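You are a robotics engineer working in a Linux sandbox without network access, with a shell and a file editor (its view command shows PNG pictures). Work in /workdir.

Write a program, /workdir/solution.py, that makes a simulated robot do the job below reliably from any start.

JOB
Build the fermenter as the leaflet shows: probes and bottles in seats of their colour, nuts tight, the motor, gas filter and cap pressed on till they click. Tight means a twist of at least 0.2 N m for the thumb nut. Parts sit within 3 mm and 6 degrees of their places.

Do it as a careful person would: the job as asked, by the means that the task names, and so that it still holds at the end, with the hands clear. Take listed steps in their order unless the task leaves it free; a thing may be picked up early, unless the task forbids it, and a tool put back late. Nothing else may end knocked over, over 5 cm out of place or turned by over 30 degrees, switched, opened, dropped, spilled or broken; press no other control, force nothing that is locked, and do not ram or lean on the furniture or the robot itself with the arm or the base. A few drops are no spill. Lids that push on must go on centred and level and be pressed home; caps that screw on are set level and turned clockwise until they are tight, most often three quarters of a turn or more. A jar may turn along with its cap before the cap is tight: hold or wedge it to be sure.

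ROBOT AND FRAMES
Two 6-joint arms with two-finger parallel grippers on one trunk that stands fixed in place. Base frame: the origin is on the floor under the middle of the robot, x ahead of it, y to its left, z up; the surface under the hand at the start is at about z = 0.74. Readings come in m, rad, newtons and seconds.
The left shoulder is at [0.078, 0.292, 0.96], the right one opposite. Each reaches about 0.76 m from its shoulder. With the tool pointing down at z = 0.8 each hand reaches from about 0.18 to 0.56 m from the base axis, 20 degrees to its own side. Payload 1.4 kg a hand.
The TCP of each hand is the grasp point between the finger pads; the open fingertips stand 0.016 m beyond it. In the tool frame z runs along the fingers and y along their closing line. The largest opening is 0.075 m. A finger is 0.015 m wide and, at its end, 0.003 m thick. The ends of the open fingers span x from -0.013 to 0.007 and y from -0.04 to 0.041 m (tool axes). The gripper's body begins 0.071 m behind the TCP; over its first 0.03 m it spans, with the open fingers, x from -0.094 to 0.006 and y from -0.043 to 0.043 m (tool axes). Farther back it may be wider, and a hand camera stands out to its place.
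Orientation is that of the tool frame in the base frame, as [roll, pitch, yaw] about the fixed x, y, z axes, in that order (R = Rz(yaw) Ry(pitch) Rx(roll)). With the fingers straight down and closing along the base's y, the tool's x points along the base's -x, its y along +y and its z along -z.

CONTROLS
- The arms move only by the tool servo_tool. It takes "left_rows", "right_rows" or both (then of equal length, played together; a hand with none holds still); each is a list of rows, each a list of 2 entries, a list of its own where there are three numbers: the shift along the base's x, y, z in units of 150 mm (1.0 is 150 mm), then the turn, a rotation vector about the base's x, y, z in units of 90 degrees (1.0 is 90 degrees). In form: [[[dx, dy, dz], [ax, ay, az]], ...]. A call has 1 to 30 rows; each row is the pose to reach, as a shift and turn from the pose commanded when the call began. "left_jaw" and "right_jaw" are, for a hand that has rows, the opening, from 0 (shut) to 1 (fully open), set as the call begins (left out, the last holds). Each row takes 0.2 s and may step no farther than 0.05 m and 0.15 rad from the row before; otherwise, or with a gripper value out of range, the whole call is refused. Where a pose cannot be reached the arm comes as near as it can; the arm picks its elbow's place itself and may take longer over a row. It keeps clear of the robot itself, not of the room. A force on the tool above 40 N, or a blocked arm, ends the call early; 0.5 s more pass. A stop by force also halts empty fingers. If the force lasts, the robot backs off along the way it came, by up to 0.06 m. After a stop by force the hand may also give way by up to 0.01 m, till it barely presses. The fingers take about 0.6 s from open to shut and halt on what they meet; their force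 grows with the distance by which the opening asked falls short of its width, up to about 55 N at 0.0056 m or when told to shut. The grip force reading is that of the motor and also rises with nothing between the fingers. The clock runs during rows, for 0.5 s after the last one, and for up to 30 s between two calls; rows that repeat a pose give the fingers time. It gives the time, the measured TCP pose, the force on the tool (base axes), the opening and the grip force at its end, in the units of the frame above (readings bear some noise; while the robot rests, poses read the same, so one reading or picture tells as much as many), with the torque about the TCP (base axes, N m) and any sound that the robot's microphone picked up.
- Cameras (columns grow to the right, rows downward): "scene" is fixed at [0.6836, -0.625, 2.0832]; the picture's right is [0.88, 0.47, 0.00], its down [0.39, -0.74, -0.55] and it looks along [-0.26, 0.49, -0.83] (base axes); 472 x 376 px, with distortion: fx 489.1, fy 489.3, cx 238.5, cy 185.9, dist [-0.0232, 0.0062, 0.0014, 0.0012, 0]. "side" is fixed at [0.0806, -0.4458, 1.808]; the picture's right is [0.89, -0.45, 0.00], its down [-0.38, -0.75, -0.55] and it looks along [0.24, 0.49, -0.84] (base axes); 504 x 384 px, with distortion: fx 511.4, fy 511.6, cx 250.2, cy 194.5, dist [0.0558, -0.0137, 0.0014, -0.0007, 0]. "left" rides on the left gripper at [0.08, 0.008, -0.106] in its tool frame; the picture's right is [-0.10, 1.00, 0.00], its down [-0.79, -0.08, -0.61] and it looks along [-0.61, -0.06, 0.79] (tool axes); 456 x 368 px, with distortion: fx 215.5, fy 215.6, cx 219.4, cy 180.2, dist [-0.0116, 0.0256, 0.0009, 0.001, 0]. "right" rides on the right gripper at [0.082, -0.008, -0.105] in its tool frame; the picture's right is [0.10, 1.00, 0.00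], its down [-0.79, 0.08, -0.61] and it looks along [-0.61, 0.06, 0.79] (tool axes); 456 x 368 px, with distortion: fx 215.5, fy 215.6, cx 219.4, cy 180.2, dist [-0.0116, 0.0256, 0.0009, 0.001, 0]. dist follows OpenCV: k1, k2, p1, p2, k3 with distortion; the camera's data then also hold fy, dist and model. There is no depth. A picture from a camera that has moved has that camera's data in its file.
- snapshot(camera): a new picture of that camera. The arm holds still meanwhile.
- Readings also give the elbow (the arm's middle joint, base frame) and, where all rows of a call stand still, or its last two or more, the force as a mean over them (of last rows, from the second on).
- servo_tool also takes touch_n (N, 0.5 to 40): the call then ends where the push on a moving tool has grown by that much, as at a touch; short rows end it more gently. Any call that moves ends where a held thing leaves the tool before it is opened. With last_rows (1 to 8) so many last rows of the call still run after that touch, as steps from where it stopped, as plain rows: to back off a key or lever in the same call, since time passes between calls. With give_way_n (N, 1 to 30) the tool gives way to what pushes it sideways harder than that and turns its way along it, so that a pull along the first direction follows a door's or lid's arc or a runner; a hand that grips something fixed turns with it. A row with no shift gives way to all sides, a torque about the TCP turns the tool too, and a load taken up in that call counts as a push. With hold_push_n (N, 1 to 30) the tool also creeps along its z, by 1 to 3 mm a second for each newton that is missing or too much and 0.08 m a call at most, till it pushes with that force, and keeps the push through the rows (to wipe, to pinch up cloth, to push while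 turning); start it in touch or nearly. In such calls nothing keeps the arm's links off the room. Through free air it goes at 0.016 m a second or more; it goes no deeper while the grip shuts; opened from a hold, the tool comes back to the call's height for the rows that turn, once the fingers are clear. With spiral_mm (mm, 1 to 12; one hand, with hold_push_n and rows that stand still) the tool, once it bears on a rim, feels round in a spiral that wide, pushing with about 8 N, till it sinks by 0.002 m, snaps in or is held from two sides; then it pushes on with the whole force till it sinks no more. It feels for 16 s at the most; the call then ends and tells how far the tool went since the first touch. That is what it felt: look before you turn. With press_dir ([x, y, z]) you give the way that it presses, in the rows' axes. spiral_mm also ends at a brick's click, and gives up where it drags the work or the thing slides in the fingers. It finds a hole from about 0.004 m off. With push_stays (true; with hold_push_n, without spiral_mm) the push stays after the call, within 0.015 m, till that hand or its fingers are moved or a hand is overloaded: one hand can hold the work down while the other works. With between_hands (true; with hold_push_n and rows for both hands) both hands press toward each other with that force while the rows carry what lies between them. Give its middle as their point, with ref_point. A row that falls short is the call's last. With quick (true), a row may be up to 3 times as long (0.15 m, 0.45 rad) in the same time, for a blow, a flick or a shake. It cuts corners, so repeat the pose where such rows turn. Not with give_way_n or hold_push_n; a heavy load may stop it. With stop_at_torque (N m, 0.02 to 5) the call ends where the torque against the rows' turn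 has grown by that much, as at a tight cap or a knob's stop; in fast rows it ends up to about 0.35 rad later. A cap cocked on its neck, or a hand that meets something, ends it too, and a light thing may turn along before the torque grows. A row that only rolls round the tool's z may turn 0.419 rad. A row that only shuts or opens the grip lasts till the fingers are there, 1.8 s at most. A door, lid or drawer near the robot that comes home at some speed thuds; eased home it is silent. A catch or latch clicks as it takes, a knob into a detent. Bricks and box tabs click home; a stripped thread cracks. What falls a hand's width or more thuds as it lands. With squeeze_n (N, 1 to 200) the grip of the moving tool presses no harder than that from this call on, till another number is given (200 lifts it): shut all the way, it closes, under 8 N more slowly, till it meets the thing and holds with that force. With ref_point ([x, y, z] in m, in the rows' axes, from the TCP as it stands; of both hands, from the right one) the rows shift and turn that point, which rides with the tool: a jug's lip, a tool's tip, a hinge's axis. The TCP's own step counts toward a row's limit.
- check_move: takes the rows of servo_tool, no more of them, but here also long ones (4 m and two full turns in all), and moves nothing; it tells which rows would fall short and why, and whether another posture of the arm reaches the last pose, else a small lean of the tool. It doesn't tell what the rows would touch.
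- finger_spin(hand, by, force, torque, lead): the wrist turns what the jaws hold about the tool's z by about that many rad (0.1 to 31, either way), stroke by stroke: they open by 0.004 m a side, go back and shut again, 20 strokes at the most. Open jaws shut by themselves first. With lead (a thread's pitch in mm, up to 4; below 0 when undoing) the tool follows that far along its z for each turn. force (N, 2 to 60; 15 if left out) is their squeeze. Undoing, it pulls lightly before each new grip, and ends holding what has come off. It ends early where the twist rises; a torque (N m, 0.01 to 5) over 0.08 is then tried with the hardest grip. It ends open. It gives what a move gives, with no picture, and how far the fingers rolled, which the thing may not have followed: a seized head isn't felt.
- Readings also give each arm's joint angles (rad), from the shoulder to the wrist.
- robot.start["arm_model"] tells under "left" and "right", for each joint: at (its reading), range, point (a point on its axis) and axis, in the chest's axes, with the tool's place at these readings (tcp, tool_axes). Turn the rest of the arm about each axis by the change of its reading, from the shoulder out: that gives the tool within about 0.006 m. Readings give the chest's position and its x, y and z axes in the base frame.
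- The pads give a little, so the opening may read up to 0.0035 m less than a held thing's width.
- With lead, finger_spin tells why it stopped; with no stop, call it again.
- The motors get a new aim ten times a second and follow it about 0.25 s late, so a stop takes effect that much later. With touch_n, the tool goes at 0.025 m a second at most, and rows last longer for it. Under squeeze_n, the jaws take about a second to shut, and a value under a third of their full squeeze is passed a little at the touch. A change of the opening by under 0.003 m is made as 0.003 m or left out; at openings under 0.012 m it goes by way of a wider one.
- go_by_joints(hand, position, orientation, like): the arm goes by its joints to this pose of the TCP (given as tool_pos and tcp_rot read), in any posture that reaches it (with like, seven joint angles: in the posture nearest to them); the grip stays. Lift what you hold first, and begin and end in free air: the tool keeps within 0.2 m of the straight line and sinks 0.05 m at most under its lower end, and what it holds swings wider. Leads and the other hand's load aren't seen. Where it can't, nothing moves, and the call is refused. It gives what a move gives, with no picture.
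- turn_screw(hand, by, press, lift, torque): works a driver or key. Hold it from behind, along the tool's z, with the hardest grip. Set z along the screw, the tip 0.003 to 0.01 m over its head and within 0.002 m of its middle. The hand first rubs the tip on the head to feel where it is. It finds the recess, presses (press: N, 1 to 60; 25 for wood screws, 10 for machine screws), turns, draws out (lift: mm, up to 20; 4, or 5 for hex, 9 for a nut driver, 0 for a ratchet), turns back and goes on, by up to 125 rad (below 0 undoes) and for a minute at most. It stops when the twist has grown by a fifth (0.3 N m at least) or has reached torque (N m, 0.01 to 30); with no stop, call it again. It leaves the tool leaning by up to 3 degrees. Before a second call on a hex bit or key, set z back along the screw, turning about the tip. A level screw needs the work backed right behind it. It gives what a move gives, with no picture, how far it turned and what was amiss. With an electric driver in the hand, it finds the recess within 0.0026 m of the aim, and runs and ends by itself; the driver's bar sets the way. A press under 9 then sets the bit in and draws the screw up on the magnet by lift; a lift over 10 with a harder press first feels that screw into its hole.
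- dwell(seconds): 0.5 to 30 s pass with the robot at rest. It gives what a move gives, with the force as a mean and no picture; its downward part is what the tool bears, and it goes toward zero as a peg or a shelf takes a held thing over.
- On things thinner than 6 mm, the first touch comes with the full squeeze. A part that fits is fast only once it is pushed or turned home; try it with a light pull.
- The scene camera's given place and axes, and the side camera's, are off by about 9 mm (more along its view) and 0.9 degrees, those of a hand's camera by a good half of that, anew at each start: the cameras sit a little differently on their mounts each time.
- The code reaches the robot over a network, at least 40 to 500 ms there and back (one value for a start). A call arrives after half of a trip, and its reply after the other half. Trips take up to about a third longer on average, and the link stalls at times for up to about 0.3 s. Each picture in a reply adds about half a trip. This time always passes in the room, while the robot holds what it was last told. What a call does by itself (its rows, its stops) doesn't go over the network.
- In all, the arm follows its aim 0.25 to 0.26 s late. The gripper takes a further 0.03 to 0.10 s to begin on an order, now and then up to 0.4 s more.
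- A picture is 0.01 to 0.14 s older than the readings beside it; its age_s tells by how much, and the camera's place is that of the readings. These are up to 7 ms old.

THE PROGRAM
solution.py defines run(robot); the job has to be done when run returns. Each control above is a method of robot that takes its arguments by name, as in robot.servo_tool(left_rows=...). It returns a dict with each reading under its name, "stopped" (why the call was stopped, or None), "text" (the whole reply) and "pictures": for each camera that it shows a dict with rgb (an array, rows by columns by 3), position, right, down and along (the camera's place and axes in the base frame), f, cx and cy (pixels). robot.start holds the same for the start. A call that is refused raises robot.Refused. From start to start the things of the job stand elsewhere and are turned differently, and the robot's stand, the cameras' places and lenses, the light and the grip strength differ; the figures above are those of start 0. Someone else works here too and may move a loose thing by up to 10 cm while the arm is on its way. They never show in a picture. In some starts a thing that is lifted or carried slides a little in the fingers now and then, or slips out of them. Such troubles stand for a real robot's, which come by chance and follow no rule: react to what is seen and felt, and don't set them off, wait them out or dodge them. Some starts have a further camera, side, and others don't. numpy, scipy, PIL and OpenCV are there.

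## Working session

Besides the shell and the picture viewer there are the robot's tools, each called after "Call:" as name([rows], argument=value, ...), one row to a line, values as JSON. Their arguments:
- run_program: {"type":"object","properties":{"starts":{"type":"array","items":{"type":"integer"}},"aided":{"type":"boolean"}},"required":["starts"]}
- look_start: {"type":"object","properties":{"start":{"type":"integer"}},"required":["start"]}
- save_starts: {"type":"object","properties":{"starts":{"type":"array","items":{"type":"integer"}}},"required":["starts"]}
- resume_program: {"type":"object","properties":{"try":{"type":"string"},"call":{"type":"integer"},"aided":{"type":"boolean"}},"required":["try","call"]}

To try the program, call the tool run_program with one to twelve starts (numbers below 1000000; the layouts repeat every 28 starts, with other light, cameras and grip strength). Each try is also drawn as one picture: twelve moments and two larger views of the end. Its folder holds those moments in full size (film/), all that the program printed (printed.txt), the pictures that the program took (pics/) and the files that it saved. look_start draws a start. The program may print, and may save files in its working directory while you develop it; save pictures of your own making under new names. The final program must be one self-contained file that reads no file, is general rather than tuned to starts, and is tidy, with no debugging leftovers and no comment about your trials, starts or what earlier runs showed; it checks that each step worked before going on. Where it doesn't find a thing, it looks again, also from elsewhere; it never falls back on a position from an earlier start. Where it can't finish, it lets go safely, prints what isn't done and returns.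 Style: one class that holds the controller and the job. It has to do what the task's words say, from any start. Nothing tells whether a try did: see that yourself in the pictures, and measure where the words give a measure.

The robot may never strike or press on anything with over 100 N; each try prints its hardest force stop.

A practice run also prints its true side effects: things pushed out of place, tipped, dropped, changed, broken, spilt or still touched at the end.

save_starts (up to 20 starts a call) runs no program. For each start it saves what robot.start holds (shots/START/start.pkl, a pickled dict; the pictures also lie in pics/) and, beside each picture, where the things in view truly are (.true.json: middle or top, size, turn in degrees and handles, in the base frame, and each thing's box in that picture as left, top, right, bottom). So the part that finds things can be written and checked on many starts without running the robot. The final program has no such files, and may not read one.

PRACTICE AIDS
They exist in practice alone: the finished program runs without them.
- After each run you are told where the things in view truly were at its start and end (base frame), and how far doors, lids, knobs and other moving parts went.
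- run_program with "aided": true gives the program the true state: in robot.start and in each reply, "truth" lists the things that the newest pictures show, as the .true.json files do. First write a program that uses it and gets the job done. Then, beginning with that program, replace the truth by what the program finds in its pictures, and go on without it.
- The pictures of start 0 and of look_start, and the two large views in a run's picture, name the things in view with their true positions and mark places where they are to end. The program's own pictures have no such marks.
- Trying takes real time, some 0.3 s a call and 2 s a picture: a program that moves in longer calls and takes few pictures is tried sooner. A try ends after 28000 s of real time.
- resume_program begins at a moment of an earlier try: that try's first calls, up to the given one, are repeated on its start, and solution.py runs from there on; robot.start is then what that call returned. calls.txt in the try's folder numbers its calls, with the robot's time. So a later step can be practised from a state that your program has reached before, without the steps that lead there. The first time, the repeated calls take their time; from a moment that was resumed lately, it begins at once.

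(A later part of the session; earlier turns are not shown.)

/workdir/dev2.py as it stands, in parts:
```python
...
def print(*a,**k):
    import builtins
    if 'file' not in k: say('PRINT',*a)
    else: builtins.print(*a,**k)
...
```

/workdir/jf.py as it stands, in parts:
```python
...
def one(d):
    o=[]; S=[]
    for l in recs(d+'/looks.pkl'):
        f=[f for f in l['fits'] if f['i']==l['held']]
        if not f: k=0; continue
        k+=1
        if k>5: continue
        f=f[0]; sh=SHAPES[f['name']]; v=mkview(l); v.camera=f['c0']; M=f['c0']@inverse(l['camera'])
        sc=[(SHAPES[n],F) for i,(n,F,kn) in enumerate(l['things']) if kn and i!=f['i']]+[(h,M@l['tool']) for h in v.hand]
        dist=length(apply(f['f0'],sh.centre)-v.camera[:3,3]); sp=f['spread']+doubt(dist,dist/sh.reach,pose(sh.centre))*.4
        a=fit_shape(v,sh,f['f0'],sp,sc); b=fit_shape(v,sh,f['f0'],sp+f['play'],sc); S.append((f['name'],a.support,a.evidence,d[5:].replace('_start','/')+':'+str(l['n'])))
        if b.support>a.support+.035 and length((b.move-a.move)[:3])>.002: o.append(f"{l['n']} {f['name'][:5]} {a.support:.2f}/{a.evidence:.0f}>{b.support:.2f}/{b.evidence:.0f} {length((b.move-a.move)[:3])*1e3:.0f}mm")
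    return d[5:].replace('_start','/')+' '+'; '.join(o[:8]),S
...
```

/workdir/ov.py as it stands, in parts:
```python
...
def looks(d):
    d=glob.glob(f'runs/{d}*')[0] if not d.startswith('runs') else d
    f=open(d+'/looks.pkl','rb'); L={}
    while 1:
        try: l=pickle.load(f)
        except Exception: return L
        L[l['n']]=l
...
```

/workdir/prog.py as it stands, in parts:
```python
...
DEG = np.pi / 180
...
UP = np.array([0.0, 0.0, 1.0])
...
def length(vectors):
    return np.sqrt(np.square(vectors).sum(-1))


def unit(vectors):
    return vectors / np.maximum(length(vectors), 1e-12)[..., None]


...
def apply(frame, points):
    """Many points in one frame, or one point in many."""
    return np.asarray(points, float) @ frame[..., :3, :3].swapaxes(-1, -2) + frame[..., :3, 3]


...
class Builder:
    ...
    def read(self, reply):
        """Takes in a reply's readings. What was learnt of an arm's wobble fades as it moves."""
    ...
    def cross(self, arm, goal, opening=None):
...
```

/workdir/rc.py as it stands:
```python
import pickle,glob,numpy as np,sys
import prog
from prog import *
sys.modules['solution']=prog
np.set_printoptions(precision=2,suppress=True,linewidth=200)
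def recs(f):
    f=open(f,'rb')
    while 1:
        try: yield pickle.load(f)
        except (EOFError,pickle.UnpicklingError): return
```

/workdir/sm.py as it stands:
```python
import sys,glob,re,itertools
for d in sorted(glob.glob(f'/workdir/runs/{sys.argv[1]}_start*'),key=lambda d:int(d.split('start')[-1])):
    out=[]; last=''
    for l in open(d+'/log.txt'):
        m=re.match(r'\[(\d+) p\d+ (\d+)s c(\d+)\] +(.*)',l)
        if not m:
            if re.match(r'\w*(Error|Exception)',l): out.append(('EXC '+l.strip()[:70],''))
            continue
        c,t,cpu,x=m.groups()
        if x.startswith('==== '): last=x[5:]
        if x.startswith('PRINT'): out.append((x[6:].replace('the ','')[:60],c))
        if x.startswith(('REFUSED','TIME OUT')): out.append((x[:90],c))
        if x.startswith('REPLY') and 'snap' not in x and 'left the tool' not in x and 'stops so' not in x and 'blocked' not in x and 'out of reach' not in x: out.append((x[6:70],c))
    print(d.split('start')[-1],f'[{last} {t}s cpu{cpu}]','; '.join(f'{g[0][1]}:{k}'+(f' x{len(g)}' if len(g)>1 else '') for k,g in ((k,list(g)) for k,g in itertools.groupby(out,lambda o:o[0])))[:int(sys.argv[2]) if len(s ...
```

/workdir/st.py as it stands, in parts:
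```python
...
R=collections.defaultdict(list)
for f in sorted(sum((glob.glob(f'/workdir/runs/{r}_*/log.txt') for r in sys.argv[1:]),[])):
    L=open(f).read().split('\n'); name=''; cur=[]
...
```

Call:
run_program(starts=[112,113,118,123,124,125,127,129,134,135,136,137], aided=true)

```text
start 112: the program ran to its end; ended at 1575 s after 809 calls; force stops 0; side effects: none; picture: runs/028_start112/film.png
truly, at the start (base frame, m): culture vessel middle [0.447, 0.425, 0.792], turned -85.0 degrees; baffle cage middle [0.528, 0.635, 0.784], turned 178.0 degrees; sealing ring middle [0.282, 0.447, 0.748], turned -102.0 degrees; fermenter head middle [0.351, 0.723, 0.755], turned 177.0 degrees; stirrer middle [0.256, -0.122, 0.812], turned 76.0 degrees; blue acidity probe middle [0.481, -0.138, 0.83], turned -90.0 degrees; yellow temperature probe middle [0.481, -0.048, 0.83], turned -90.0 degrees; black sampling tube middle [0.481, -0.228, 0.823], turned -90.0 degrees; green gas tube middle [0.481, -0.093, 0.827], turned -90.0 degrees; red condenser middle [0.481, -0.183, 0.886], turned -90.0 degrees; acid bottle middle [0.394, -0.255, 0.778], turned -55.0 degrees; alkali bottle middle [0.347, -0.189, 0.778], turned -173.0 degrees; inoculum vial middle [0.3, -0.053, 0.772], turned -94.0 degrees; thumb nut middle [0.389, -0.009, 0.749], turned -164.0 degrees; thumb nut middle [0.273, -0.011, 0.749], turned 180.0 degrees; thumb nut middle [0.219, -0.237, 0.749], turned -95.0 degrees
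truly, at the end (base frame, m): culture vessel middle [0.381, 0.2, 0.807], turned -145.0 degrees; baffle cage middle [0.381, 0.199, 0.804], turned 119.0 degrees; sealing ring middle [0.38, 0.199, 0.856], turned -102.0 degrees; fermenter head middle [0.394, 0.2, 0.879], turned -90.0 degrees; stirrer middle [0.38, 0.201, 0.854], turned 121.0 degrees; blue acidity probe middle [0.352, 0.222, 0.856], turned -60.0 degrees; yellow temperature probe middle [0.352, 0.18, 0.856], turned 15.0 degrees; black sampling tube middle [0.392, 0.167, 0.849], turned -14.0 degrees; green gas tube middle [0.392, 0.234, 0.853], turned 15.0 degrees; red condenser middle [0.417, 0.201, 0.912], turned -134.0 degrees; acid bottle middle [0.436, 0.311, 0.793], turned -39.0 degrees; alkali bottle middle [0.435, 0.09, 0.793], turned -144.0 degrees; inoculum vial middle [0.316, 0.087, 0.787], turned -49.0 degrees; thumb nut middle [0.354, 0.273, 0.883], turned -70.0 degrees; thumb nut middle [0.459, 0.2, 0.883], turned -110.0 degrees; thumb nut middle [0.354, 0.127, 0.883], turned -116.0 degrees

start 113: the program ran to its end; ended at 1550 s after 797 calls; force stops 0; side effects: none; picture: runs/028_start113/film.png
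truly, at the start (base frame, m): culture vessel middle [0.499, 0.446, 0.792], turned -151.0 degrees; baffle cage middle [0.497, 0.604, 0.784], turned -101.0 degrees; sealing ring middle [0.249, 0.385, 0.748], turned -91.0 degrees; fermenter head middle [0.281, 0.553, 0.755], turned -176.0 degrees; stirrer middle [0.343, -0.023, 0.812], turned -168.0 degrees; blue acidity probe middle [0.481, -0.188, 0.83], turned -90.0 degrees; yellow temperature probe middle [0.481, -0.098, 0.83], turned -90.0 degrees; black sampling tube middle [0.481, -0.278, 0.823], turned -90.0 degrees; green gas tube middle [0.481, -0.143, 0.827], turned -90.0 degrees; red condenser middle [0.481, -0.233, 0.886], turned -90.0 degrees; acid bottle middle [0.389, -0.128, 0.778], turned 41.0 degrees; alkali bottle middle [0.618, -0.233, 0.778], turned 96.0 degrees; inoculum vial middle [0.271, -0.216, 0.772], turned 88.0 degrees; thumb nut middle [0.289, -0.168, 0.749], turned -127.0 degrees; thumb nut middle [0.223, -0.004, 0.749], turned 132.0 degrees; thumb nut middle [0.588, -0.3, 0.749], turned -123.0 degrees
truly, at the end (base frame, m): culture vessel middle [0.381, 0.149, 0.807], turned 119.0 degrees; baffle cage middle [0.382, 0.152, 0.804], turned -135.0 degrees; sealing ring middle [0.381, 0.148, 0.856], turned -76.0 degrees; fermenter head middle [0.394, 0.15, 0.879], turned -90.0 degrees; stirrer middle [0.381, 0.15, 0.854], turned -153.0 degrees; blue acidity probe middle [0.352, 0.171, 0.856], turned -61.0 degrees; yellow temperature probe middle [0.352, 0.129, 0.856], turned -60.0 degrees; black sampling tube middle [0.392, 0.116, 0.849], turned -45.0 degrees; green gas tube middle [0.392, 0.184, 0.853], turned -45.0 degrees; red condenser middle [0.417, 0.15, 0.912], turned -44.0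 degrees; acid bottle middle [0.435, 0.26, 0.793], turned 72.0 degrees; alkali bottle middle [0.435, 0.04, 0.793], turned 96.0 degrees; inoculum vial middle [0.315, 0.036, 0.787], turned -152.0 degrees; thumb nut middle [0.459, 0.15, 0.883], turned -122.0 degrees; thumb nut middle [0.354, 0.223, 0.883], turned -117.0 degrees; thumb nut middle [0.354, 0.077, 0.883], turned -93.0 degrees

start 118: the program ran to its end; ended at 1550 s after 821 calls; force stops 0; side effects: none; picture: runs/028_start118/film.png
truly, at the start (base frame, m): culture vessel middle [0.438, 0.307, 0.792], turned -75.0 degrees; baffle cage middle [0.439, 0.462, 0.784], turned -88.0 degrees; sealing ring middle [0.22, 0.291, 0.748], turned -100.0 degrees; fermenter head middle [0.236, 0.481, 0.755], turned 170.0 degrees; stirrer middle [0.266, -0.501, 0.812], turned 166.0 degrees; blue acidity probe middle [0.431, -0.288, 0.83], turned -90.0 degrees; yellow temperature probe middle [0.431, -0.198, 0.83], turned -90.0 degrees; black sampling tube middle [0.431, -0.378, 0.823], turned -90.0 degrees; green gas tube middle [0.431, -0.243, 0.827], turned -90.0 degrees; red condenser middle [0.431, -0.333, 0.886], turned -90.0 degrees; acid bottle middle [0.276, -0.406, 0.778], turned 20.0 degrees; alkali bottle middle [0.33, -0.517, 0.778], turned 161.0 degrees; inoculum vial middle [0.342, -0.238, 0.772], turned -171.0 degrees; thumb nut middle [0.217, -0.259, 0.749], turned 15.0 degrees; thumb nut middle [0.266, -0.14, 0.749], turned 58.0 degrees; thumb nut middle [0.34, -0.189, 0.749], turned 178.0 degrees
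truly, at the end (base frame, m): culture vessel middle [0.331, 0.049, 0.807], turned -152.0 degrees; baffle cage middle [0.331, 0.052, 0.804], turned -150.0 degrees; sealing ring middle [0.33, 0.05, 0.856], turned 139.0 degrees; fermenter head middle [0.344, 0.05, 0.879], turned -90.0 degrees; stirrer middle [0.33, 0.05, 0.854], turned -88.0 degrees; blue acidity probe middle [0.301, 0.072, 0.856], turned 90.0 degrees; yellow temperature probe middle [0.302, 0.029, 0.856], turned -60.0 degrees; black sampling tube middle [0.342, 0.016, 0.849], turned -45.0 degrees; green gas tube middle [0.341, 0.084, 0.853], turned -44.0 degrees; red condenser middle [0.366, 0.05, 0.912], turned 1.0 degrees; acid bottle middle [0.386, 0.159, 0.793], turned -175.0 degrees; alkali bottle middle [0.385, -0.06, 0.793], turned 162.0 degrees; inoculum vial middle [0.266, -0.063, 0.787], turned 10.0 degrees; thumb nut middle [0.304, -0.023, 0.883], turned -128.0 degrees; thumb nut middle [0.304, 0.123, 0.883], turned 74.0 degrees; thumb nut middle [0.409, 0.05, 0.883], turned 129.0 degrees

start 123: the program ran to its end; ended at 1584 s after 826 calls; force stops 0; side effects: none; picture: runs/028_start123/film.png
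truly, at the start (base frame, m): culture vessel middle [0.564, 0.255, 0.792], turned -80.0 degrees; baffle cage middle [0.524, 0.439, 0.784], turned -18.0 degrees; sealing ring middle [0.372, 0.231, 0.748], turned -97.0 degrees; fermenter head middle [0.337, 0.396, 0.755], turned 178.0 degrees; stirrer middle [0.423, -0.38, 0.812], turned -147.0 degrees; blue acidity probe middle [0.531, -0.338, 0.83], turned -90.0 degrees; yellow temperature probe middle [0.531, -0.248, 0.83], turned -90.0 degrees; black sampling tube middle [0.531, -0.428, 0.823], turned -90.0 degrees; green gas tube middle [0.531, -0.293, 0.827], turned -90.0 degrees; red condenser middle [0.531, -0.383, 0.886], turned -90.0 degrees; acid bottle middle [0.431, -0.221, 0.778], turned 44.0 degrees; alkali bottle middle [0.66, -0.442, 0.778], turned -74.0 degrees; inoculum vial middle [0.253, -0.437, 0.772], turned -147.0 degrees; thumb nut middle [0.577, 0.084, 0.749], turned -150.0 degrees; thumb nut middle [0.285, -0.369, 0.749], turned -129.0 degrees; thumb nut middle [0.284, 0.051, 0.749], turned 116.0 degrees
truly, at the end (base frame, m): culture vessel middle [0.431, 0.001, 0.808], turned -126.0 degrees; baffle cage middle [0.433, 0.0, 0.804], turned -76.0 degrees; sealing ring middle [0.43, 0.001, 0.856], turned -129.0 degrees; fermenter head middle [0.445, 0.001, 0.879], turned -90.0 degrees; stirrer middle [0.43, 0.0, 0.854], turned -101.0 degrees; blue acidity probe middle [0.402, 0.022, 0.856], turned -45.0 degrees; yellow temperature probe middle [0.402, -0.02, 0.856], turned -60.0 degrees; black sampling tube middle [0.443, -0.034, 0.849], turned -45.0 degrees; green gas tube middle [0.442, 0.035, 0.853], turned -45.0 degrees; red condenser middle [0.467, 0.001, 0.912], turned -12.0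 degrees; acid bottle middle [0.485, 0.11, 0.793], turned 44.0 degrees; alkali bottle middle [0.486, -0.11, 0.793], turned -44.0 degrees; inoculum vial middle [0.364, -0.113, 0.787], turned 168.0 degrees; thumb nut middle [0.509, 0.0, 0.883], turned 42.0 degrees; thumb nut middle [0.404, 0.073, 0.884], turned 19.0 degrees; thumb nut middle [0.404, -0.073, 0.883], turned 89.0 degrees

start 124: the program ran to its end; ended at 1699 s after 846 calls; force stops 0; side effects: none; picture: runs/028_start124/film.png
truly, at the start (base frame, m): culture vessel middle [0.486, 0.484, 0.792], turned -109.0 degrees; baffle cage middle [0.473, 0.671, 0.784], turned 97.0 degrees; sealing ring middle [0.291, 0.438, 0.748], turned -96.0 degrees; fermenter head middle [0.292, 0.608, 0.755], turned 176.0 degrees; stirrer middle [0.541, 0.245, 0.812], turned 30.0 degrees; blue acidity probe middle [0.481, -0.138, 0.83], turned -90.0 degrees; yellow temperature probe middle [0.481, -0.048, 0.83], turned -90.0 degrees; black sampling tube middle [0.481, -0.228, 0.823], turned -90.0 degrees; green gas tube middle [0.481, -0.093, 0.827], turned -90.0 degrees; red condenser middle [0.481, -0.183, 0.886], turned -90.0 degrees; acid bottle middle [0.229, -0.159, 0.778], turned -5.0 degrees; alkali bottle middle [0.246, 0.057, 0.778], turned 1.0 degrees; inoculum vial middle [0.46, -0.302, 0.772], turned -96.0 degrees; thumb nut middle [0.313, 0.019, 0.749], turned -28.0 degrees; thumb nut middle [0.286, -0.133, 0.749], turned -77.0 degrees; thumb nut middle [0.294, -0.258, 0.749], turned -12.0 degrees
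truly, at the end (base frame, m): culture vessel middle [0.381, 0.199, 0.807], turned 146.0 degrees; baffle cage middle [0.381, 0.197, 0.804], turned -11.0 degrees; sealing ring middle [0.381, 0.2, 0.856], turned -94.0 degrees; fermenter head middle [0.395, 0.2, 0.879], turned -90.0 degrees; stirrer middle [0.38, 0.2, 0.854], turned 17.0 degrees; blue acidity probe middle [0.352, 0.221, 0.856], turned -76.0 degrees; yellow temperature probe middle [0.352, 0.179, 0.856], turned -15.0 degrees; black sampling tube middle [0.392, 0.166, 0.849], turned -30.0 degrees; green gas tube middle [0.392, 0.234, 0.853], turned -104.0 degrees; red condenser middle [0.417, 0.199, 0.912], turned -119.0 degrees; acid bottle middle [0.437, 0.309, 0.793], turned 41.0 degrees; alkali bottle middle [0.436, 0.091, 0.793], turned 31.0 degrees; inoculum vial middle [0.315, 0.087, 0.787], turned 144.0 degrees; thumb nut middle [0.459, 0.2, 0.883], turned -85.0 degrees; thumb nut middle [0.354, 0.273, 0.883], turned 142.0 degrees; thumb nut middle [0.354, 0.127, 0.883], turned -37.0 degrees

start 125: the program ran to its end; ended at 1681 s after 865 calls; force stops 0; side effects: none; picture: runs/028_start125/film.png
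truly, at the start (base frame, m): culture vessel middle [0.448, 0.367, 0.792], turned -174.0 degrees; baffle cage middle [0.624, 0.523, 0.784], turned -142.0 degrees; sealing ring middle [0.274, 0.34, 0.748], turned -107.0 degrees; fermenter head middle [0.308, 0.604, 0.755], turned 2.0 degrees; stirrer middle [0.642, -0.273, 0.812], turned -129.0 degrees; blue acidity probe middle [0.481, -0.238, 0.83], turned -90.0 degrees; yellow temperature probe middle [0.481, -0.148, 0.83], turned -90.0 degrees; black sampling tube middle [0.481, -0.328, 0.823], turned -90.0 degrees; green gas tube middle [0.481, -0.193, 0.827], turned -90.0 degrees; red condenser middle [0.481, -0.283, 0.886], turned -90.0 degrees; acid bottle middle [0.33, -0.352, 0.778], turned 10.0 degrees; alkali bottle middle [0.219, 0.002, 0.778], turned 69.0 degrees; inoculum vial middle [0.622, -0.191, 0.772], turned -132.0 degrees; thumb nut middle [0.26, -0.186, 0.749], turned 120.0 degrees; thumb nut middle [0.338, -0.225, 0.749], turned -43.0 degrees; thumb nut middle [0.398, -0.233, 0.749], turned -14.0 degrees
truly, at the end (base frame, m): culture vessel middle [0.38, 0.099, 0.807], turned 110.0 degrees; baffle cage middle [0.38, 0.098, 0.804], turned 141.0 degrees; sealing ring middle [0.38, 0.099, 0.856], turned -108.0 degrees; fermenter head middle [0.395, 0.1, 0.879], turned -90.0 degrees; stirrer middle [0.381, 0.099, 0.854], turned -121.0 degrees; blue acidity probe middle [0.352, 0.121, 0.856], turned -120.0 degrees; yellow temperature probe middle [0.352, 0.078, 0.856], turned -60.0 degrees; black sampling tube middle [0.393, 0.066, 0.849], turned -61.0 degrees; green gas tube middle [0.392, 0.133, 0.853], turned -55.0 degrees; red condenser middle [0.417, 0.1, 0.912], turned -46.0 degrees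; acid bottle middle [0.437, 0.21, 0.793], turned 116.0 degrees; alkali bottle middle [0.436, -0.009, 0.793], turned 84.0 degrees; inoculum vial middle [0.315, -0.013, 0.787], turned -147.0 degrees; thumb nut middle [0.354, 0.173, 0.883], turned 169.0 degrees; thumb nut middle [0.354, 0.027, 0.883], turned 16.0 degrees; thumb nut middle [0.459, 0.1, 0.883], turned -41.0 degrees

start 127: the program ran to its end; ended at 2104 s after 1007 calls; force stops 0; side effects: none; picture: runs/028_start127/film.png
truly, at the start (base frame, m): culture vessel middle [0.415, 0.245, 0.792], turned 18.0 degrees; baffle cage middle [0.497, 0.409, 0.784], turned -170.0 degrees; sealing ring middle [0.223, 0.227, 0.748], turned -92.0 degrees; fermenter head middle [0.248, 0.479, 0.755], turned 81.0 degrees; stirrer middle [0.212, -0.188, 0.756], turned 53.0 degrees; blue acidity probe middle [0.431, -0.338, 0.83], turned -90.0 degrees; yellow temperature probe middle [0.431, -0.248, 0.83], turned -90.0 degrees; black sampling tube middle [0.431, -0.428, 0.823], turned -90.0 degrees; green gas tube middle [0.431, -0.293, 0.827], turned -90.0 degrees; red condenser middle [0.431, -0.383, 0.886], turned -90.0 degrees; acid bottle middle [0.349, -0.214, 0.778], turned -85.0 degrees; alkali bottle middle [0.481, -0.509, 0.778], turned -91.0 degrees; inoculum vial middle [0.512, -0.032, 0.772], turned 146.0 degrees; thumb nut middle [0.321, -0.353, 0.749], turned -128.0 degrees; thumb nut middle [0.174, -0.275, 0.749], turned -42.0 degrees; thumb nut middle [0.282, -0.238, 0.749], turned 18.0 degrees
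truly, at the end (base frame, m): culture vessel middle [0.33, 0.0, 0.807], turned -43.0 degrees; baffle cage middle [0.329, 0.003, 0.804], turned 146.0 degrees; sealing ring middle [0.332, 0.0, 0.856], turned -18.0 degrees; fermenter head middle [0.344, 0.0, 0.879], turned -90.0 degrees; stirrer middle [0.33, 0.0, 0.854], turned 67.0 degrees; blue acidity probe middle [0.301, 0.021, 0.856], turned -45.0 degrees; yellow temperature probe middle [0.301, -0.021, 0.856], turned -105.0 degrees; black sampling tube middle [0.341, -0.034, 0.849], turned -31.0 degrees; green gas tube middle [0.341, 0.034, 0.853], turned 28.0 degrees; red condenser middle [0.367, 0.0, 0.912], turned 40.0 degrees; acid bottle middle [0.386, 0.11, 0.793], turned -85.0 degrees; alkali bottle middle [0.385, -0.11, 0.793], turned 0.0 degrees; inoculum vial middle [0.266, -0.114, 0.787], turned 146.0 degrees; thumb nut middle [0.409, 0.0, 0.883], turned 63.0 degrees; thumb nut middle [0.304, 0.073, 0.883], turned 121.0 degrees; thumb nut middle [0.304, -0.073, 0.883], turned 94.0 degrees

start 129: the program ran to its end; ended at 1861 s after 952 calls; force stops 0; side effects: none; picture: runs/028_start129/film.png
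truly, at the start (base frame, m): culture vessel middle [0.557, 0.312, 0.792], turned 176.0 degrees; baffle cage middle [0.673, 0.505, 0.784], turned -37.0 degrees; sealing ring middle [0.391, 0.329, 0.748], turned -167.0 degrees; fermenter head middle [0.393, 0.535, 0.755], turned 157.0 degrees; stirrer middle [0.661, -0.255, 0.812], turned 122.0 degrees; blue acidity probe middle [0.531, -0.238, 0.83], turned -90.0 degrees; yellow temperature probe middle [0.531, -0.148, 0.83], turned -90.0 degrees; black sampling tube middle [0.531, -0.328, 0.823], turned -90.0 degrees; green gas tube middle [0.531, -0.193, 0.827], turned -90.0 degrees; red condenser middle [0.531, -0.283, 0.886], turned -90.0 degrees; acid bottle middle [0.286, 0.039, 0.778], turned -160.0 degrees; alkali bottle middle [0.265, -0.364, 0.778], turned -83.0 degrees; inoculum vial middle [0.367, -0.084, 0.772], turned 3.0 degrees; thumb nut middle [0.437, -0.282, 0.749], turned 125.0 degrees; thumb nut middle [0.288, -0.272, 0.749], turned 110.0 degrees; thumb nut middle [0.27, -0.11, 0.749], turned -159.0 degrees
truly, at the end (base frame, m): culture vessel middle [0.431, 0.1, 0.807], turned 98.0 degrees; baffle cage middle [0.43, 0.098, 0.804], turned -81.0 degrees; sealing ring middle [0.431, 0.099, 0.856], turned 147.0 degrees; fermenter head middle [0.445, 0.1, 0.879], turned -90.0 degrees; stirrer middle [0.431, 0.1, 0.854], turned 136.0 degrees; blue acidity probe middle [0.402, 0.122, 0.856], turned -32.0 degrees; yellow temperature probe middle [0.402, 0.079, 0.856], turned -59.0 degrees; black sampling tube middle [0.443, 0.066, 0.849], turned -31.0 degrees; green gas tube middle [0.442, 0.135, 0.853], turned -46.0 degrees; red condenser middle [0.467, 0.1, 0.912], turned -59.0 degrees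; acid bottle middle [0.485, 0.21, 0.793], turned -85.0 degrees; alkali bottle middle [0.486, -0.011, 0.793], turned -23.0 degrees; inoculum vial middle [0.365, -0.014, 0.787], turned 17.0 degrees; thumb nut middle [0.404, 0.173, 0.883], turned 174.0 degrees; thumb nut middle [0.509, 0.1, 0.883], turned 91.0 degrees; thumb nut middle [0.404, 0.027, 0.883], turned -60.0 degrees

start 134: the program ran to its end; ended at 1484 s after 788 calls; force stops 0; side effects: none; picture: runs/028_start134/film.png
truly, at the start (base frame, m): culture vessel middle [0.498, 0.355, 0.792], turned -9.0 degrees; baffle cage middle [0.6, 0.521, 0.784], turned 111.0 degrees; sealing ring middle [0.268, 0.336, 0.748], turned -106.0 degrees; fermenter head middle [0.307, 0.52, 0.755], turned -173.0 degrees; stirrer middle [0.659, -0.312, 0.812], turned -58.0 degrees; blue acidity probe middle [0.481, -0.238, 0.83], turned -90.0 degrees; yellow temperature probe middle [0.481, -0.148, 0.83], turned -90.0 degrees; black sampling tube middle [0.481, -0.328, 0.823], turned -90.0 degrees; green gas tube middle [0.481, -0.193, 0.827], turned -90.0 degrees; red condenser middle [0.481, -0.283, 0.886], turned -90.0 degrees; acid bottle middle [0.227, -0.124, 0.778], turned -108.0 degrees; alkali bottle middle [0.591, -0.172, 0.778], turned -75.0 degrees; inoculum vial middle [0.231, -0.246, 0.772], turned -60.0 degrees; thumb nut middle [0.242, -0.196, 0.749], turned 110.0 degrees; thumb nut middle [0.252, 0.046, 0.749], turned -94.0 degrees; thumb nut middle [0.282, -0.097, 0.749], turned -82.0 degrees
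truly, at the end (base frame, m): culture vessel middle [0.382, 0.1, 0.807], turned -85.0 degrees; baffle cage middle [0.382, 0.103, 0.804], turned 37.0 degrees; sealing ring middle [0.381, 0.099, 0.856], turned -89.0 degrees; fermenter head middle [0.395, 0.1, 0.879], turned -90.0 degrees; stirrer middle [0.382, 0.1, 0.854], turned -10.0 degrees; blue acidity probe middle [0.353, 0.122, 0.856], turned -123.0 degrees; yellow temperature probe middle [0.352, 0.079, 0.856], turned -79.0 degrees; black sampling tube middle [0.393, 0.066, 0.849], turned -57.0 degrees; green gas tube middle [0.393, 0.134, 0.853], turned -42.0 degrees; red condenser middle [0.418, 0.1, 0.912], turned -45.0 degrees; acid bottle middle [0.435, 0.21, 0.793], turned -108.0 degrees; alkali bottle middle [0.436, -0.011, 0.793], turned -75.0 degrees; inoculum vial middle [0.315, -0.014, 0.787], turned 74.0 degrees; thumb nut middle [0.354, 0.027, 0.883], turned 69.0 degrees; thumb nut middle [0.459, 0.1, 0.883], turned -77.0 degrees; thumb nut middle [0.354, 0.173, 0.883], turned -111.0 degrees

start 135: the program ran to its end; ended at 1906 s after 878 calls; force stops 0; side effects: none; picture: runs/028_start135/film.png
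truly, at the start (base frame, m): culture vessel middle [0.436, 0.296, 0.792], turned -70.0 degrees; baffle cage middle [0.55, 0.476, 0.784], turned -173.0 degrees; sealing ring middle [0.251, 0.303, 0.748], turned -90.0 degrees; fermenter head middle [0.353, 0.509, 0.755], turned 116.0 degrees; stirrer middle [0.428, -0.428, 0.812], turned 150.0 degrees; blue acidity probe middle [0.481, -0.288, 0.83], turned -90.0 degrees; yellow temperature probe middle [0.481, -0.198, 0.83], turned -90.0 degrees; black sampling tube middle [0.481, -0.378, 0.823], turned -90.0 degrees; green gas tube middle [0.481, -0.243, 0.827], turned -90.0 degrees; red condenser middle [0.481, -0.333, 0.886], turned -90.0 degrees; acid bottle middle [0.645, -0.373, 0.778], turned -93.0 degrees; alkali bottle middle [0.293, -0.159, 0.778], turned 38.0 degrees; inoculum vial middle [0.396, -0.243, 0.772], turned 9.0 degrees; thumb nut middle [0.248, -0.402, 0.749], turned 7.0 degrees; thumb nut middle [0.288, -0.235, 0.749], turned 101.0 degrees; thumb nut middle [0.612, -0.169, 0.749], turned -23.0 degrees
truly, at the end (base frame, m): culture vessel middle [0.38, 0.051, 0.807], turned -159.0 degrees; baffle cage middle [0.381, 0.053, 0.804], turned 47.0 degrees; sealing ring middle [0.38, 0.051, 0.856], turned -104.0 degrees; fermenter head middle [0.394, 0.05, 0.879], turned -90.0 degrees; stirrer middle [0.38, 0.05, 0.854], turned -179.0 degrees; blue acidity probe middle [0.351, 0.071, 0.856], turned -90.0 degrees; yellow temperature probe middle [0.351, 0.029, 0.856], turned -105.0 degrees; black sampling tube middle [0.392, 0.016, 0.849], turned -45.0 degrees; green gas tube middle [0.392, 0.084, 0.853], turned -45.0 degrees; red condenser middle [0.416, 0.05, 0.912], turned -90.0 degrees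; acid bottle middle [0.436, 0.16, 0.793], turned 42.0 degrees; alkali bottle middle [0.436, -0.059, 0.793], turned 23.0 degrees; inoculum vial middle [0.315, -0.063, 0.787], turned 175.0 degrees; thumb nut middle [0.354, 0.123, 0.883], turned 144.0 degrees; thumb nut middle [0.459, 0.05, 0.883], turned 80.0 degrees; thumb nut middle [0.354, -0.023, 0.883], turned -42.0 degrees

start 136: the program ran to its end; ended at 1992 s after 964 calls; force stops 0; side effects: none; picture: runs/028_start136/film.png
truly, at the start (base frame, m): culture vessel middle [0.508, 0.273, 0.792], turned -107.0 degrees; baffle cage middle [0.645, 0.468, 0.784], turned -102.0 degrees; sealing ring middle [0.345, 0.277, 0.748], turned -82.0 degrees; fermenter head middle [0.357, 0.456, 0.755], turned 178.0 degrees; stirrer middle [0.272, -0.142, 0.812], turned 66.0 degrees; blue acidity probe middle [0.531, -0.288, 0.83], turned -90.0 degrees; yellow temperature probe middle [0.531, -0.198, 0.83], turned -90.0 degrees; black sampling tube middle [0.531, -0.378, 0.823], turned -90.0 degrees; green gas tube middle [0.531, -0.243, 0.827], turned -90.0 degrees; red condenser middle [0.531, -0.333, 0.886], turned -90.0 degrees; acid bottle middle [0.274, -0.275, 0.778], turned 54.0 degrees; alkali bottle middle [0.683, -0.333, 0.778], turned 109.0 degrees; inoculum vial middle [0.587, -0.054, 0.772], turned 107.0 degrees; thumb nut middle [0.648, -0.262, 0.749], turned 141.0 degrees; thumb nut middle [0.395, -0.358, 0.749], turned 40.0 degrees; thumb nut middle [0.427, -0.294, 0.749], turned -144.0 degrees
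truly, at the end (base frame, m): culture vessel middle [0.431, 0.05, 0.807], turned -168.0 degrees; baffle cage middle [0.432, 0.051, 0.804], turned 180.0 degrees; sealing ring middle [0.431, 0.05, 0.856], turned -98.0 degrees; fermenter head middle [0.444, 0.049, 0.879], turned -90.0 degrees; stirrer middle [0.431, 0.049, 0.854], turned 95.0 degrees; blue acidity probe middle [0.402, 0.071, 0.856], turned 15.0 degrees; yellow temperature probe middle [0.401, 0.028, 0.856], turned -59.0 degrees; black sampling tube middle [0.442, 0.015, 0.849], turned -45.0 degrees; green gas tube middle [0.442, 0.084, 0.853], turned -31.0 degrees; red condenser middle [0.466, 0.049, 0.912], turned -74.0 degrees; acid bottle middle [0.486, 0.16, 0.793], turned 80.0 degrees; alkali bottle middle [0.486, -0.06, 0.793], turned 110.0 degrees; inoculum vial middle [0.364, -0.064, 0.787], turned 122.0 degrees; thumb nut middle [0.404, -0.023, 0.883], turned 140.0 degrees; thumb nut middle [0.509, 0.05, 0.883], turned -3.0 degrees; thumb nut middle [0.404, 0.123, 0.883], turned -114.0 degrees

start 137: the program ran to its end; ended at 1796 s after 853 calls; force stops 0; side effects: none; picture: runs/028_start137/film.png
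truly, at the start (base frame, m): culture vessel middle [0.482, 0.286, 0.792], turned -22.0 degrees; baffle cage middle [0.534, 0.495, 0.784], turned 90.0 degrees; sealing ring middle [0.268, 0.277, 0.748], turned -89.0 degrees; fermenter head middle [0.293, 0.442, 0.755], turned -176.0 degrees; stirrer middle [0.405, -0.22, 0.812], turned -100.0 degrees; blue acidity probe middle [0.481, -0.288, 0.83], turned -90.0 degrees; yellow temperature probe middle [0.481, -0.198, 0.83], turned -90.0 degrees; black sampling tube middle [0.481, -0.378, 0.823], turned -90.0 degrees; green gas tube middle [0.481, -0.243, 0.827], turned -90.0 degrees; red condenser middle [0.481, -0.333, 0.886], turned -90.0 degrees; acid bottle middle [0.582, -0.31, 0.778], turned -30.0 degrees; alkali bottle middle [0.574, -0.418, 0.778], turned -11.0 degrees; inoculum vial middle [0.304, -0.314, 0.772], turned 94.0 degrees; thumb nut middle [0.252, 0.018, 0.749], turned 0.0 degrees; thumb nut middle [0.381, -0.279, 0.749], turned -4.0 degrees; thumb nut middle [0.327, -0.254, 0.749], turned 120.0 degrees
truly, at the end (base frame, m): culture vessel middle [0.381, 0.05, 0.807], turned -82.0 degrees; baffle cage middle [0.381, 0.052, 0.804], turned 65.0 degrees; sealing ring middle [0.381, 0.05, 0.856], turned -104.0 degrees; fermenter head middle [0.394, 0.05, 0.879], turned -90.0 degrees; stirrer middle [0.38, 0.049, 0.854], turned -70.0 degrees; blue acidity probe middle [0.352, 0.071, 0.856], turned 14.0 degrees; yellow temperature probe middle [0.352, 0.029, 0.856], turned -105.0 degrees; black sampling tube middle [0.392, 0.016, 0.849], turned -46.0 degrees; green gas tube middle [0.392, 0.084, 0.853], turned -36.0 degrees; red condenser middle [0.416, 0.05, 0.912], turned -1.0 degrees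; acid bottle middle [0.436, 0.159, 0.793], turned -180.0 degrees; alkali bottle middle [0.436, -0.061, 0.793], turned 19.0 degrees; inoculum vial middle [0.315, -0.063, 0.787], turned 34.0 degrees; thumb nut middle [0.354, -0.023, 0.883], turned -170.0 degrees; thumb nut middle [0.354, 0.123, 0.883], turned -36.0 degrees; thumb nut middle [0.459, 0.05, 0.883], turned 20.0 degrees
```

```bash
cd /workdir; cp -r src old/src_run028; python sm.py 028 420; for d in runs/028_*; do grep "LET GO cage" $d/log.txt | tail -1 | sed 's/ \+/ /g;s/.*in berth//' | cut -c1-150; done; grep -n '"cage"\|"vessel"' -A3 src/e_parts.py | sed -n 1,12p
```

```text
112 [ALL DONE 1574s cpu102] 809:The fermenter is built.
113 [ALL DONE 1550s cpu121] 797:The fermenter is built.
118 [ALL DONE 1550s cpu109] 630:cap: it can't be put there as it is held x2; 821:The fermenter is built.
123 [ALL DONE 1584s cpu113] 826:The fermenter is built.
124 [ALL DONE 1699s cpu144] 412:stirrer: stopped in row 6 (left hand): held thing left tool;; 846:The fermenter is built.
125 [ALL DONE 1681s cpu146] 412:stirrer: stopped in row 7 (right hand): held thing left tool; 865:The fermenter is built.
127 [ALL DONE 2104s cpu145] 188:ring: it would not go in x2; 1007:The fermenter is built.
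129 [ALL DONE 1861s cpu155] 952:The fermenter is built.
134 [ALL DONE 1484s cpu116] 788:The fermenter is built.
135 [ALL DONE 1906s cpu148] 67:cage: it does not show in fingers as it should; 717:cap: it can't be put there as it is held; 878:The fermenter is built.
136 [ALL DONE 1992s cpu276] 277:nut: stopped in row 5 (right hand): held thing left tool; co; 292:nut: no arm can bring it to its place x4; 606:yellow probe: it can't be put there as it is held; 783:condenser: stopped in row 3 (right hand): held thing left to; 964:The fermenter is built.
137 [ALL DONE 1795s cpu165] 61:cage: it is not where it was; 83:cage: stopped in row 5 (left hand): held thing left tool; co; 720:filter: it can't be put there as it is held; 853:The fermenter is built.
 [-2.7 -3.4 1.7] axis [10.6 22.8] TRUE [ 0.3 -1.3 64. ] z [ 20. 108.] tilt 0 yaw 119.0 est [-3.6 0. 66.3]
 [-0.4 -0.1 0. ] axis [ 1.7 -4.8] TRUE [ 1.3 1.7 64. ] z [ 20. 108.] tilt 0 yaw -135.0 est [-0.2 -0.6 65.1]
 [-3.1 -0.8 0.7] axis [-3. -5.] TRUE [-0.7 1.7 64. ] z [ 20. 108.] tilt 0 yaw -150.0 est [-2.1 2.3 65.4]
 [2.1 1. 0.4] axis [-11.8 -2.5] TRUE [ 1.2 -0.3 64. ] z [ 20. 108.] tilt 0 yaw -76.0 est [ 1.3 -0.3 65.3]
 [ 1.3 -0.2 1. ] axis [ 0.9 -4.6] TRUE [ 0.3 -3.3 64. ] z [ 20. 108.] tilt 0 yaw -11.0 est [-0.5 -1.8 66.4]
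 [1.6 0.4 0.2] axis [-5.1 -6.3] TRUE [ 0.3 -3.3 64. ] z [ 20. 108.] tilt 0 yaw 143.0 est [-0.5 -2. 66.6]
 [-0.6 0.6 -0.2] axis [-18.6 0.9] TRUE [-0.7 1.7 64. ] z [ 20. 108.] tilt 0 yaw 146.0 est [-0.7 2.2 64.7]
 [0.3 0.2 0. ] axis [-1.6 5.8] TRUE [-0.8 -1.3 64. ] z [ 20. 108.] tilt 0 yaw -80.0 est [-0.6 0.1 65.3]
 [0.9 0.6 0. ] axis [-3. -2.6] TRUE [ 2.3 -1.3 64. ] z [ 20. 108.] tilt 0 yaw 37.0 est [ 1.2 -1.3 64.8]
 [-1.5 0.7 0.9] axis [-8.8 -5. ] TRUE [ 0.3 2.7 64. ] z [ 20. 108.] tilt 0 yaw 47.0 est [-0.7 3.1 65.6]
 [-0.6 0.6 -0. ] axis [13.8 -7.2] TRUE [ 1.2 1.7 64. ] z [ 20. 108.] tilt 0 yaw -180.0 est [ 0.9 0.9 65.3]
 [-0.9 0.9 0.9] axis [ 2.7 -8.7] TRUE [ 0.3 -0.3 64. ] z [ 20. 108.] tilt 0 yaw 65.0 est [-0.5 1. 66.5]
117:    "vessel": make_shape([tube(53.6, 58.1, 96.9, 105, "glass")]),
118:    "cage": make_shape([tube(43.1, 49.6, 1.5, 2.5, "steel"), tube(43.1, 49.6, 86, 87.6, "steel")]),
119-    "ring": make_shape([(0, 0, [(59, 0, "red"), (62.8, 0, "red"), (62.8, 16, "red"), (51.9, 16, "red"),
120-                                (51.9, 10, "maroon"), (59, 10, "maroon"), (59, 0, "maroon")])]),
121-    "head": make_shape([tube(14.35, 18.85, HEAD_TOP, BOSS_TOP, "steel"), disc(14.35, HEAD_TOP, "void")]
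--
190:    step("vessel", "base", (0, 0, DECK), [(0, 41)], 98, 6, wall=55.5, tilts=(-10, 40), weight=3.6, lies=[0],
191-         clear=POST_TOP, aim=0.8, loose=True),
192:    step("cage", "vessel", (0, 0, 5), [(0, 105)], 89, 5.5, wall=46.8, tilts=(-10, 55), weight=0.6, lies=[0], drop=25,
193-         release=4, aim=1.2, reversible=True, loose=True),
194:    step("ring", "vessel", (0, 0, 93), [(0, 101)], 17, 11, wall=57.4, tilts=(-10, 35)),
195-    step("head", "base", (0, 0, 123.8), [(0, POST_TOP)], 30, 37.7, tilts=(0, 35), weight=3.3, spare=4.5, release=4.5,
```

```bash
cd /workdir && cat > cg.py <<'E'
"""cage offsets: cg.py runs"""
from rc import *
import re
np.set_printoptions(precision=1)
for d in sorted(sum((glob.glob(f"runs/{r}_*") for r in sys.argv[1:]),[])):
    txt=open(d+'/log.txt').read(); m=re.findall(r'\[\d+ p(\d+) .*LET GO cage',txt)
    if not m: continue
    L={l['n']:l for l in recs(d+'/looks.pkl')}; n=int(m[-1]); b=max(k for k in L if k<n)
    def tr(l):
        T={t['name']:t for t in l['truth'] or []}
        if 'baffle cage' in T and 'culture vessel' in T: return (np.array(T['baffle cage']['centre'])-T['culture vessel']['centre'])*1e3,T['baffle cage']['tilt']
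    if not tr(L[n]) or not tr(L[b]): continue
    V=L[b]['things'][4][1]; u=unit((L[b]['tool'][:3,3]-V[:3,3])*(1,1,0)); R=np.array([u,np.cross(UP,u),UP])
    A=np.array([tr(L[k])[0] for k in L if k>=n and tr(L[k])])
    est=lambda l,h:(R@(apply(l['things'][5][1],UP*h)-apply(l['things'][4][1],UP*.1)))[:2]*1e3
    print(d[5:].replace('_start','/'),f"tilt {np.arccos(-L[b]['tool'][2,2])/DEG:.0f} op {L[b]['opening']*1e3:.1f} before",R@tr(L[b])[0],tr(L[b])[1],'est',est(L[b],0),est(L[b],.087),'after',(R@A[0])[:2],'est',est(L[n],.087),'mean',(R@A[3:].mean(0))[:2] if len(A)>3 else '',f'{length(A[3:].mean(0)[:2]):.1f}' if len(A)>3 else '')
E
python cg.py 022 024 026 028
```

```text
022/15 tilt 10 op 5.0 before [-0.4 -1.3 16. ] 1 est [1.7 1.7] [0.2 0.9] after [-1.3 -1.8] est [-0.7 -0.6] mean [-1.6 -1.2] 2.0
022/17 tilt 44 op 6.6 before [-0.4 -2.8 16. ] 1 est [-1.4 -2.7] [-1.3 -2. ] after [-0.8 -0.6] est [ 0.4 -2.3] mean [-0.8 -0.6] 1.0
022/18 tilt 10 op 6.0 before [ 0.  0. 18.] 1 est [-0.2  1.7] [-0.7  1.5] after [0. 0.] est [-0.   1.4] mean [-1.  -0.1] 1.0
022/2 tilt 24 op 6.4 before [ 3.1 -0.3 17. ] 2 est [ 3.9 -4.6] [ 3.  -2.2] after [-0.5  1.3] est [-0.1 -0.4] mean [-0.2 -0.1] 0.2
022/21 tilt 35 op 3.7 before [-2.   1.1 20. ] 179 est [-2.   1.9] [-1.6  1.2] after [ 1.4 -0.3] est [ 1.3 -1.1] mean [ 0.1 -0. ] 0.1
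022/27 tilt 12 op 5.4 before [ 1.2 -0.7 17. ] 2 est [2.5 2.3] [-0.2  1.6] after [-1.2  0.7] est [-1.2  2. ] mean [-2.1  0.6] 2.2
022/8 tilt 13 op 4.7 before [-2.2  0.1 15. ] 4 est [2.  1.3] [-3.1  2.3] after [-1.3  0.5] est [-1.6  0.9] mean [-1.3  0.5] 1.4
022/9 tilt 4 op 6.2 before [-1.7 -1.4 17. ] 0 est [-1.1  0.8] [-1.3  0.4] after [ 1.4 -1.7] est [ 2.  -0.6] mean [ 1.8 -0.2] 1.8
024/57 tilt 6 op 4.6 before [ 2.2  0.6 20. ] 1 est [3.2 0.2] [2.7 0.1] after [0. 0.] est [ 0.8 -0.8] mean [ 0. -0.] 0.0
024/59 tilt 34 op 6.7 before [ 0.2  1.4 21. ] 1 est [-0.8  2.1] [-0.6  1.1] after [ 0.5 -2.2] est [2.  0.3] mean [ 0.4 -2.1] 2.1
024/60 tilt 10 op 5.0 before [-0.9 -2.7 22. ] 0 est [-0.8 -1. ] [-1.  -0.9] after [-0.5 -1.3] est [-0.1 -0.6] mean [-0.5 -1.3] 1.4
024/62 tilt 10 op 6.7 before [ 0.4 -0.9 21. ] 0 est [ 0.6 -0.2] [ 0.6 -0.1] after [ 0.4 -0.9] est [1.8 0.8] mean [ 0.4 -0.9] 1.0
024/63 tilt 55 op 6.9 before [ 0.6 -0.8 20. ] 0 est [ 1.6 -1.3] [ 1.5 -0.8] after [-1.2  1.6] est [-0.9 -0.4] mean [-1.2  1.6] 2.0
024/67 tilt 14 op 5.8 before [ 0.4 -0.9 20. ] 0 est [0.7 0.5] [0.6 0.5] after [ 0.8 -1.8] est [1.3 0.3] mean [ 0.5 -1.1] 1.2
024/68 tilt 20 op 5.6 before [ 2.7  1.3 23. ] 1 est [2.6 1.2] [2.4 1.1] after [ 2.2 -0.1] est [2.  0.9] mean [ 2.2 -0.1] 2.2
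024/71 tilt 10 op 6.9 before [ 0.6 -2.2 21. ] 1 est [ 0.3 -1.2] [ 0.2 -0.9] after [ 1.4 -0.1] est [1.9 1. ] mean [ 0.7 -0.7] 1.0
024/72 tilt 1 op 4.5 before [ 0.  0. 22.] 1 est [-0.8 -0.8] [-0.8 -0.4] after [ 0.2 -2.2] est [-0.8 -0.4] mean [ 0.7 -1.9] 2.0
024/75 tilt 9 op 7.0 before [ 1.4  1.7 22. ] 1 est [1.  2.3] [0.7 1.8] after [ 0.4 -0.9] est [-0.2 -0.2] mean [ 0.4 -0.9] 1.0
024/78 tilt 25 op 6.0 before [-1.3  0.5 23. ] 0 est [-1.2  0.4] [-1.1  0.4] after [ 1.3 -0.5] est [ 1.9 -0.2] mean [ 2.1 -0.1] 2.1
024/82 tilt 34 op 5.2 before [ 0.5 -2.2 21. ] 1 est [ 0.  -2.5] [ 0.1 -1.6] after [-2.8  0.3] est [-1.7 -1.6] mean [-2.1  0.8] 2.3
026/101 tilt 39 op 6.1 before [-0.8 -0.6 20. ] 1 est [-1.  -1.5] [-1.1 -0.7] after [-1.2  1.6] est [-0.  -1.1] mean [-1.8  2.4] 3.0
026/104 tilt 10 op 5.5 before [ 1.2 -0.7 22. ] 2 est [3.4 1.3] [0.8 0.3] after [-1.  -0.2] est [-0.9  0.3] mean [-1.  -0.3] 1.0
026/107 tilt 11 op 4.6 before [-0.8 -1.2 22. ] 1 est [1.2 1.6] [-0.8  1.2] after [-0.6 -2.2] est [ 0.1 -0.6] mean [ 0.4 -2.7] 2.7
026/108 tilt 34 op 4.6 before [-0.9  3.  19. ] 1 est [-1.7  3.3] [-1.8  2.7] after [1.6 1.2] est [-0.8  0.4] mean [0.5 1.4] 1.5
026/109 tilt 10 op 4.5 before [ 1.8 -0.8 21. ] 2 est [ 1.8 -2.4] [ 1.4 -1.5] after [-0.1  2.2] est [-0.5  1.2] mean [-0.5  1.4] 1.5
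026/110 tilt 35 op 4.1 before [-0.2 -1.4 21. ] 1 est [-1.2 -0.8] [-1.  -0.1] after [ 2.  -1.1] est [ 1.2 -0.7] mean [ 2.1 -0.7] 2.2
026/84 tilt 29 op 4.8 before [ 0.9  1.1 20. ] 1 est [0.7 1.9] [0.6 1.3] after [0.9 1.1] est [2.8 2. ] mean [1.2 0.2] 1.2
026/89 tilt 5 op 6.2 before [ 0.  0. 22.] 0 est [0.6 0.1] [0.3 0.6] after [0. 0.] est [0.2 0.5] mean [ 0.2 -0.9] 0.9
026/92 tilt 10 op 6.3 before [ 1.3 -0.5 21. ] 1 est [0.9 0.9] [0.5 0.8] after [0. 0.] est [1.1 1.6] mean [0. 0.] 0.0
026/94 tilt 19 op 4.3 before [ 0.  0. 21.] 1 est [-0.5  0.8] [-0.3  0.2] after [ 2.  -2.3] est [ 1.9 -1.2] mean [ 2.  -2.3] 3.0
026/98 tilt 16 op 4.5 before [ 0.9  1.8 22. ] 1 est [0.8 1.1] [0.2 1.3] after [ 1.8 -0.9] est [ 1.6 -2. ] mean [ 2.2 -2.2] 3.1
028/112 tilt 30 op 6.7 before [ 1.2 -1.6 22. ] 1 est [ 1.6 -0.7] [ 0.9 -0.7] after [0. 0.] est [ 0.6 -2.1] mean [0.5 0.5] 0.7
028/113 tilt 6 op 7.2 before [ 1.2  0.8 23. ] 0 est [1.4 0.8] [1.7 0.2] after [-1.6 -2.8] est [ 0.4 -0.3] mean [-1.5 -2.8] 3.2
028/118 tilt 10 op 6.4 before [ 0.4 -0.9 22. ] 1 est [ 0.5 -0.6] [ 0.6 -0.2] after [2.3 2.2] est [1.8 3. ] mean [2.6 1.5] 3.0
028/123 tilt 15 op 4.6 before [-1.8 -3.1 21. ] 1 est [-1.5 -1. ] [-1.7 -1.1] after [ 0.9 -1.8] est [ 0.4 -1.3] mean [ 0.1 -1.9] 1.9
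028/124 tilt 21 op 5.5 before [ 0.1 -2.2 21. ] 3 est [4.6 0.9] [0.4 0.3] after [-1.8 -1. ] est [-1.5  0.3] mean [-1.8 -1. ] 2.0
028/125 tilt 30 op 5.5 before [-1.2 -0.8 20. ] 1 est [-1.2 -3.3] [-1.2 -2.2] after [-0.6  2.1] est [-0.   1.1] mean [-0.4  1.6] 1.7
028/127 tilt 10 op 7.0 before [ 1.3 -0.5 22. ] 1 est [0.9 0.7] [0.8 0.4] after [1.8 0.9] est [1.8 1.5] mean [2.5 1.7] 3.0
028/129 tilt 44 op 6.2 before [-1. -2. 21.] 1 est [-1.3 -2.4] [-1.4 -1.5] after [0.8 0.6] est [-0.5  0.6] mean [1.8 0.5] 1.9
028/134 tilt 24 op 6.0 before [ 2.2 -0.1 22. ] 1 est [1.5 1.3] [0.7 1. ] after [ 0.8 -1.8] est [-0.3 -0.7] mean [ 1.  -0.1] 1.0
028/135 tilt 10 op 4.6 before [ 0.  0. 22.] 0 est [-1.   0.3] [-0.8  0.5] after [ 2.2 -0. ] est [2.2 0.7] mean [ 2.1 -0.1] 2.1
028/136 tilt 34 op 4.6 before [ 0.1  1.4 22. ] 1 est [-1.   0.5] [-1.6 -0.1] after [0.8 0.6] est [-0.3 -0.6] mean [1.4 0. ] 1.4
028/137 tilt 19 op 6.2 before [-2.2 -0.  20. ] 1 est [-2.3 -0.5] [-1.9 -0.3] after [-0.9  0.4] est [-0.1 -0.6] mean [-0.6 -1. ] 1.1
```

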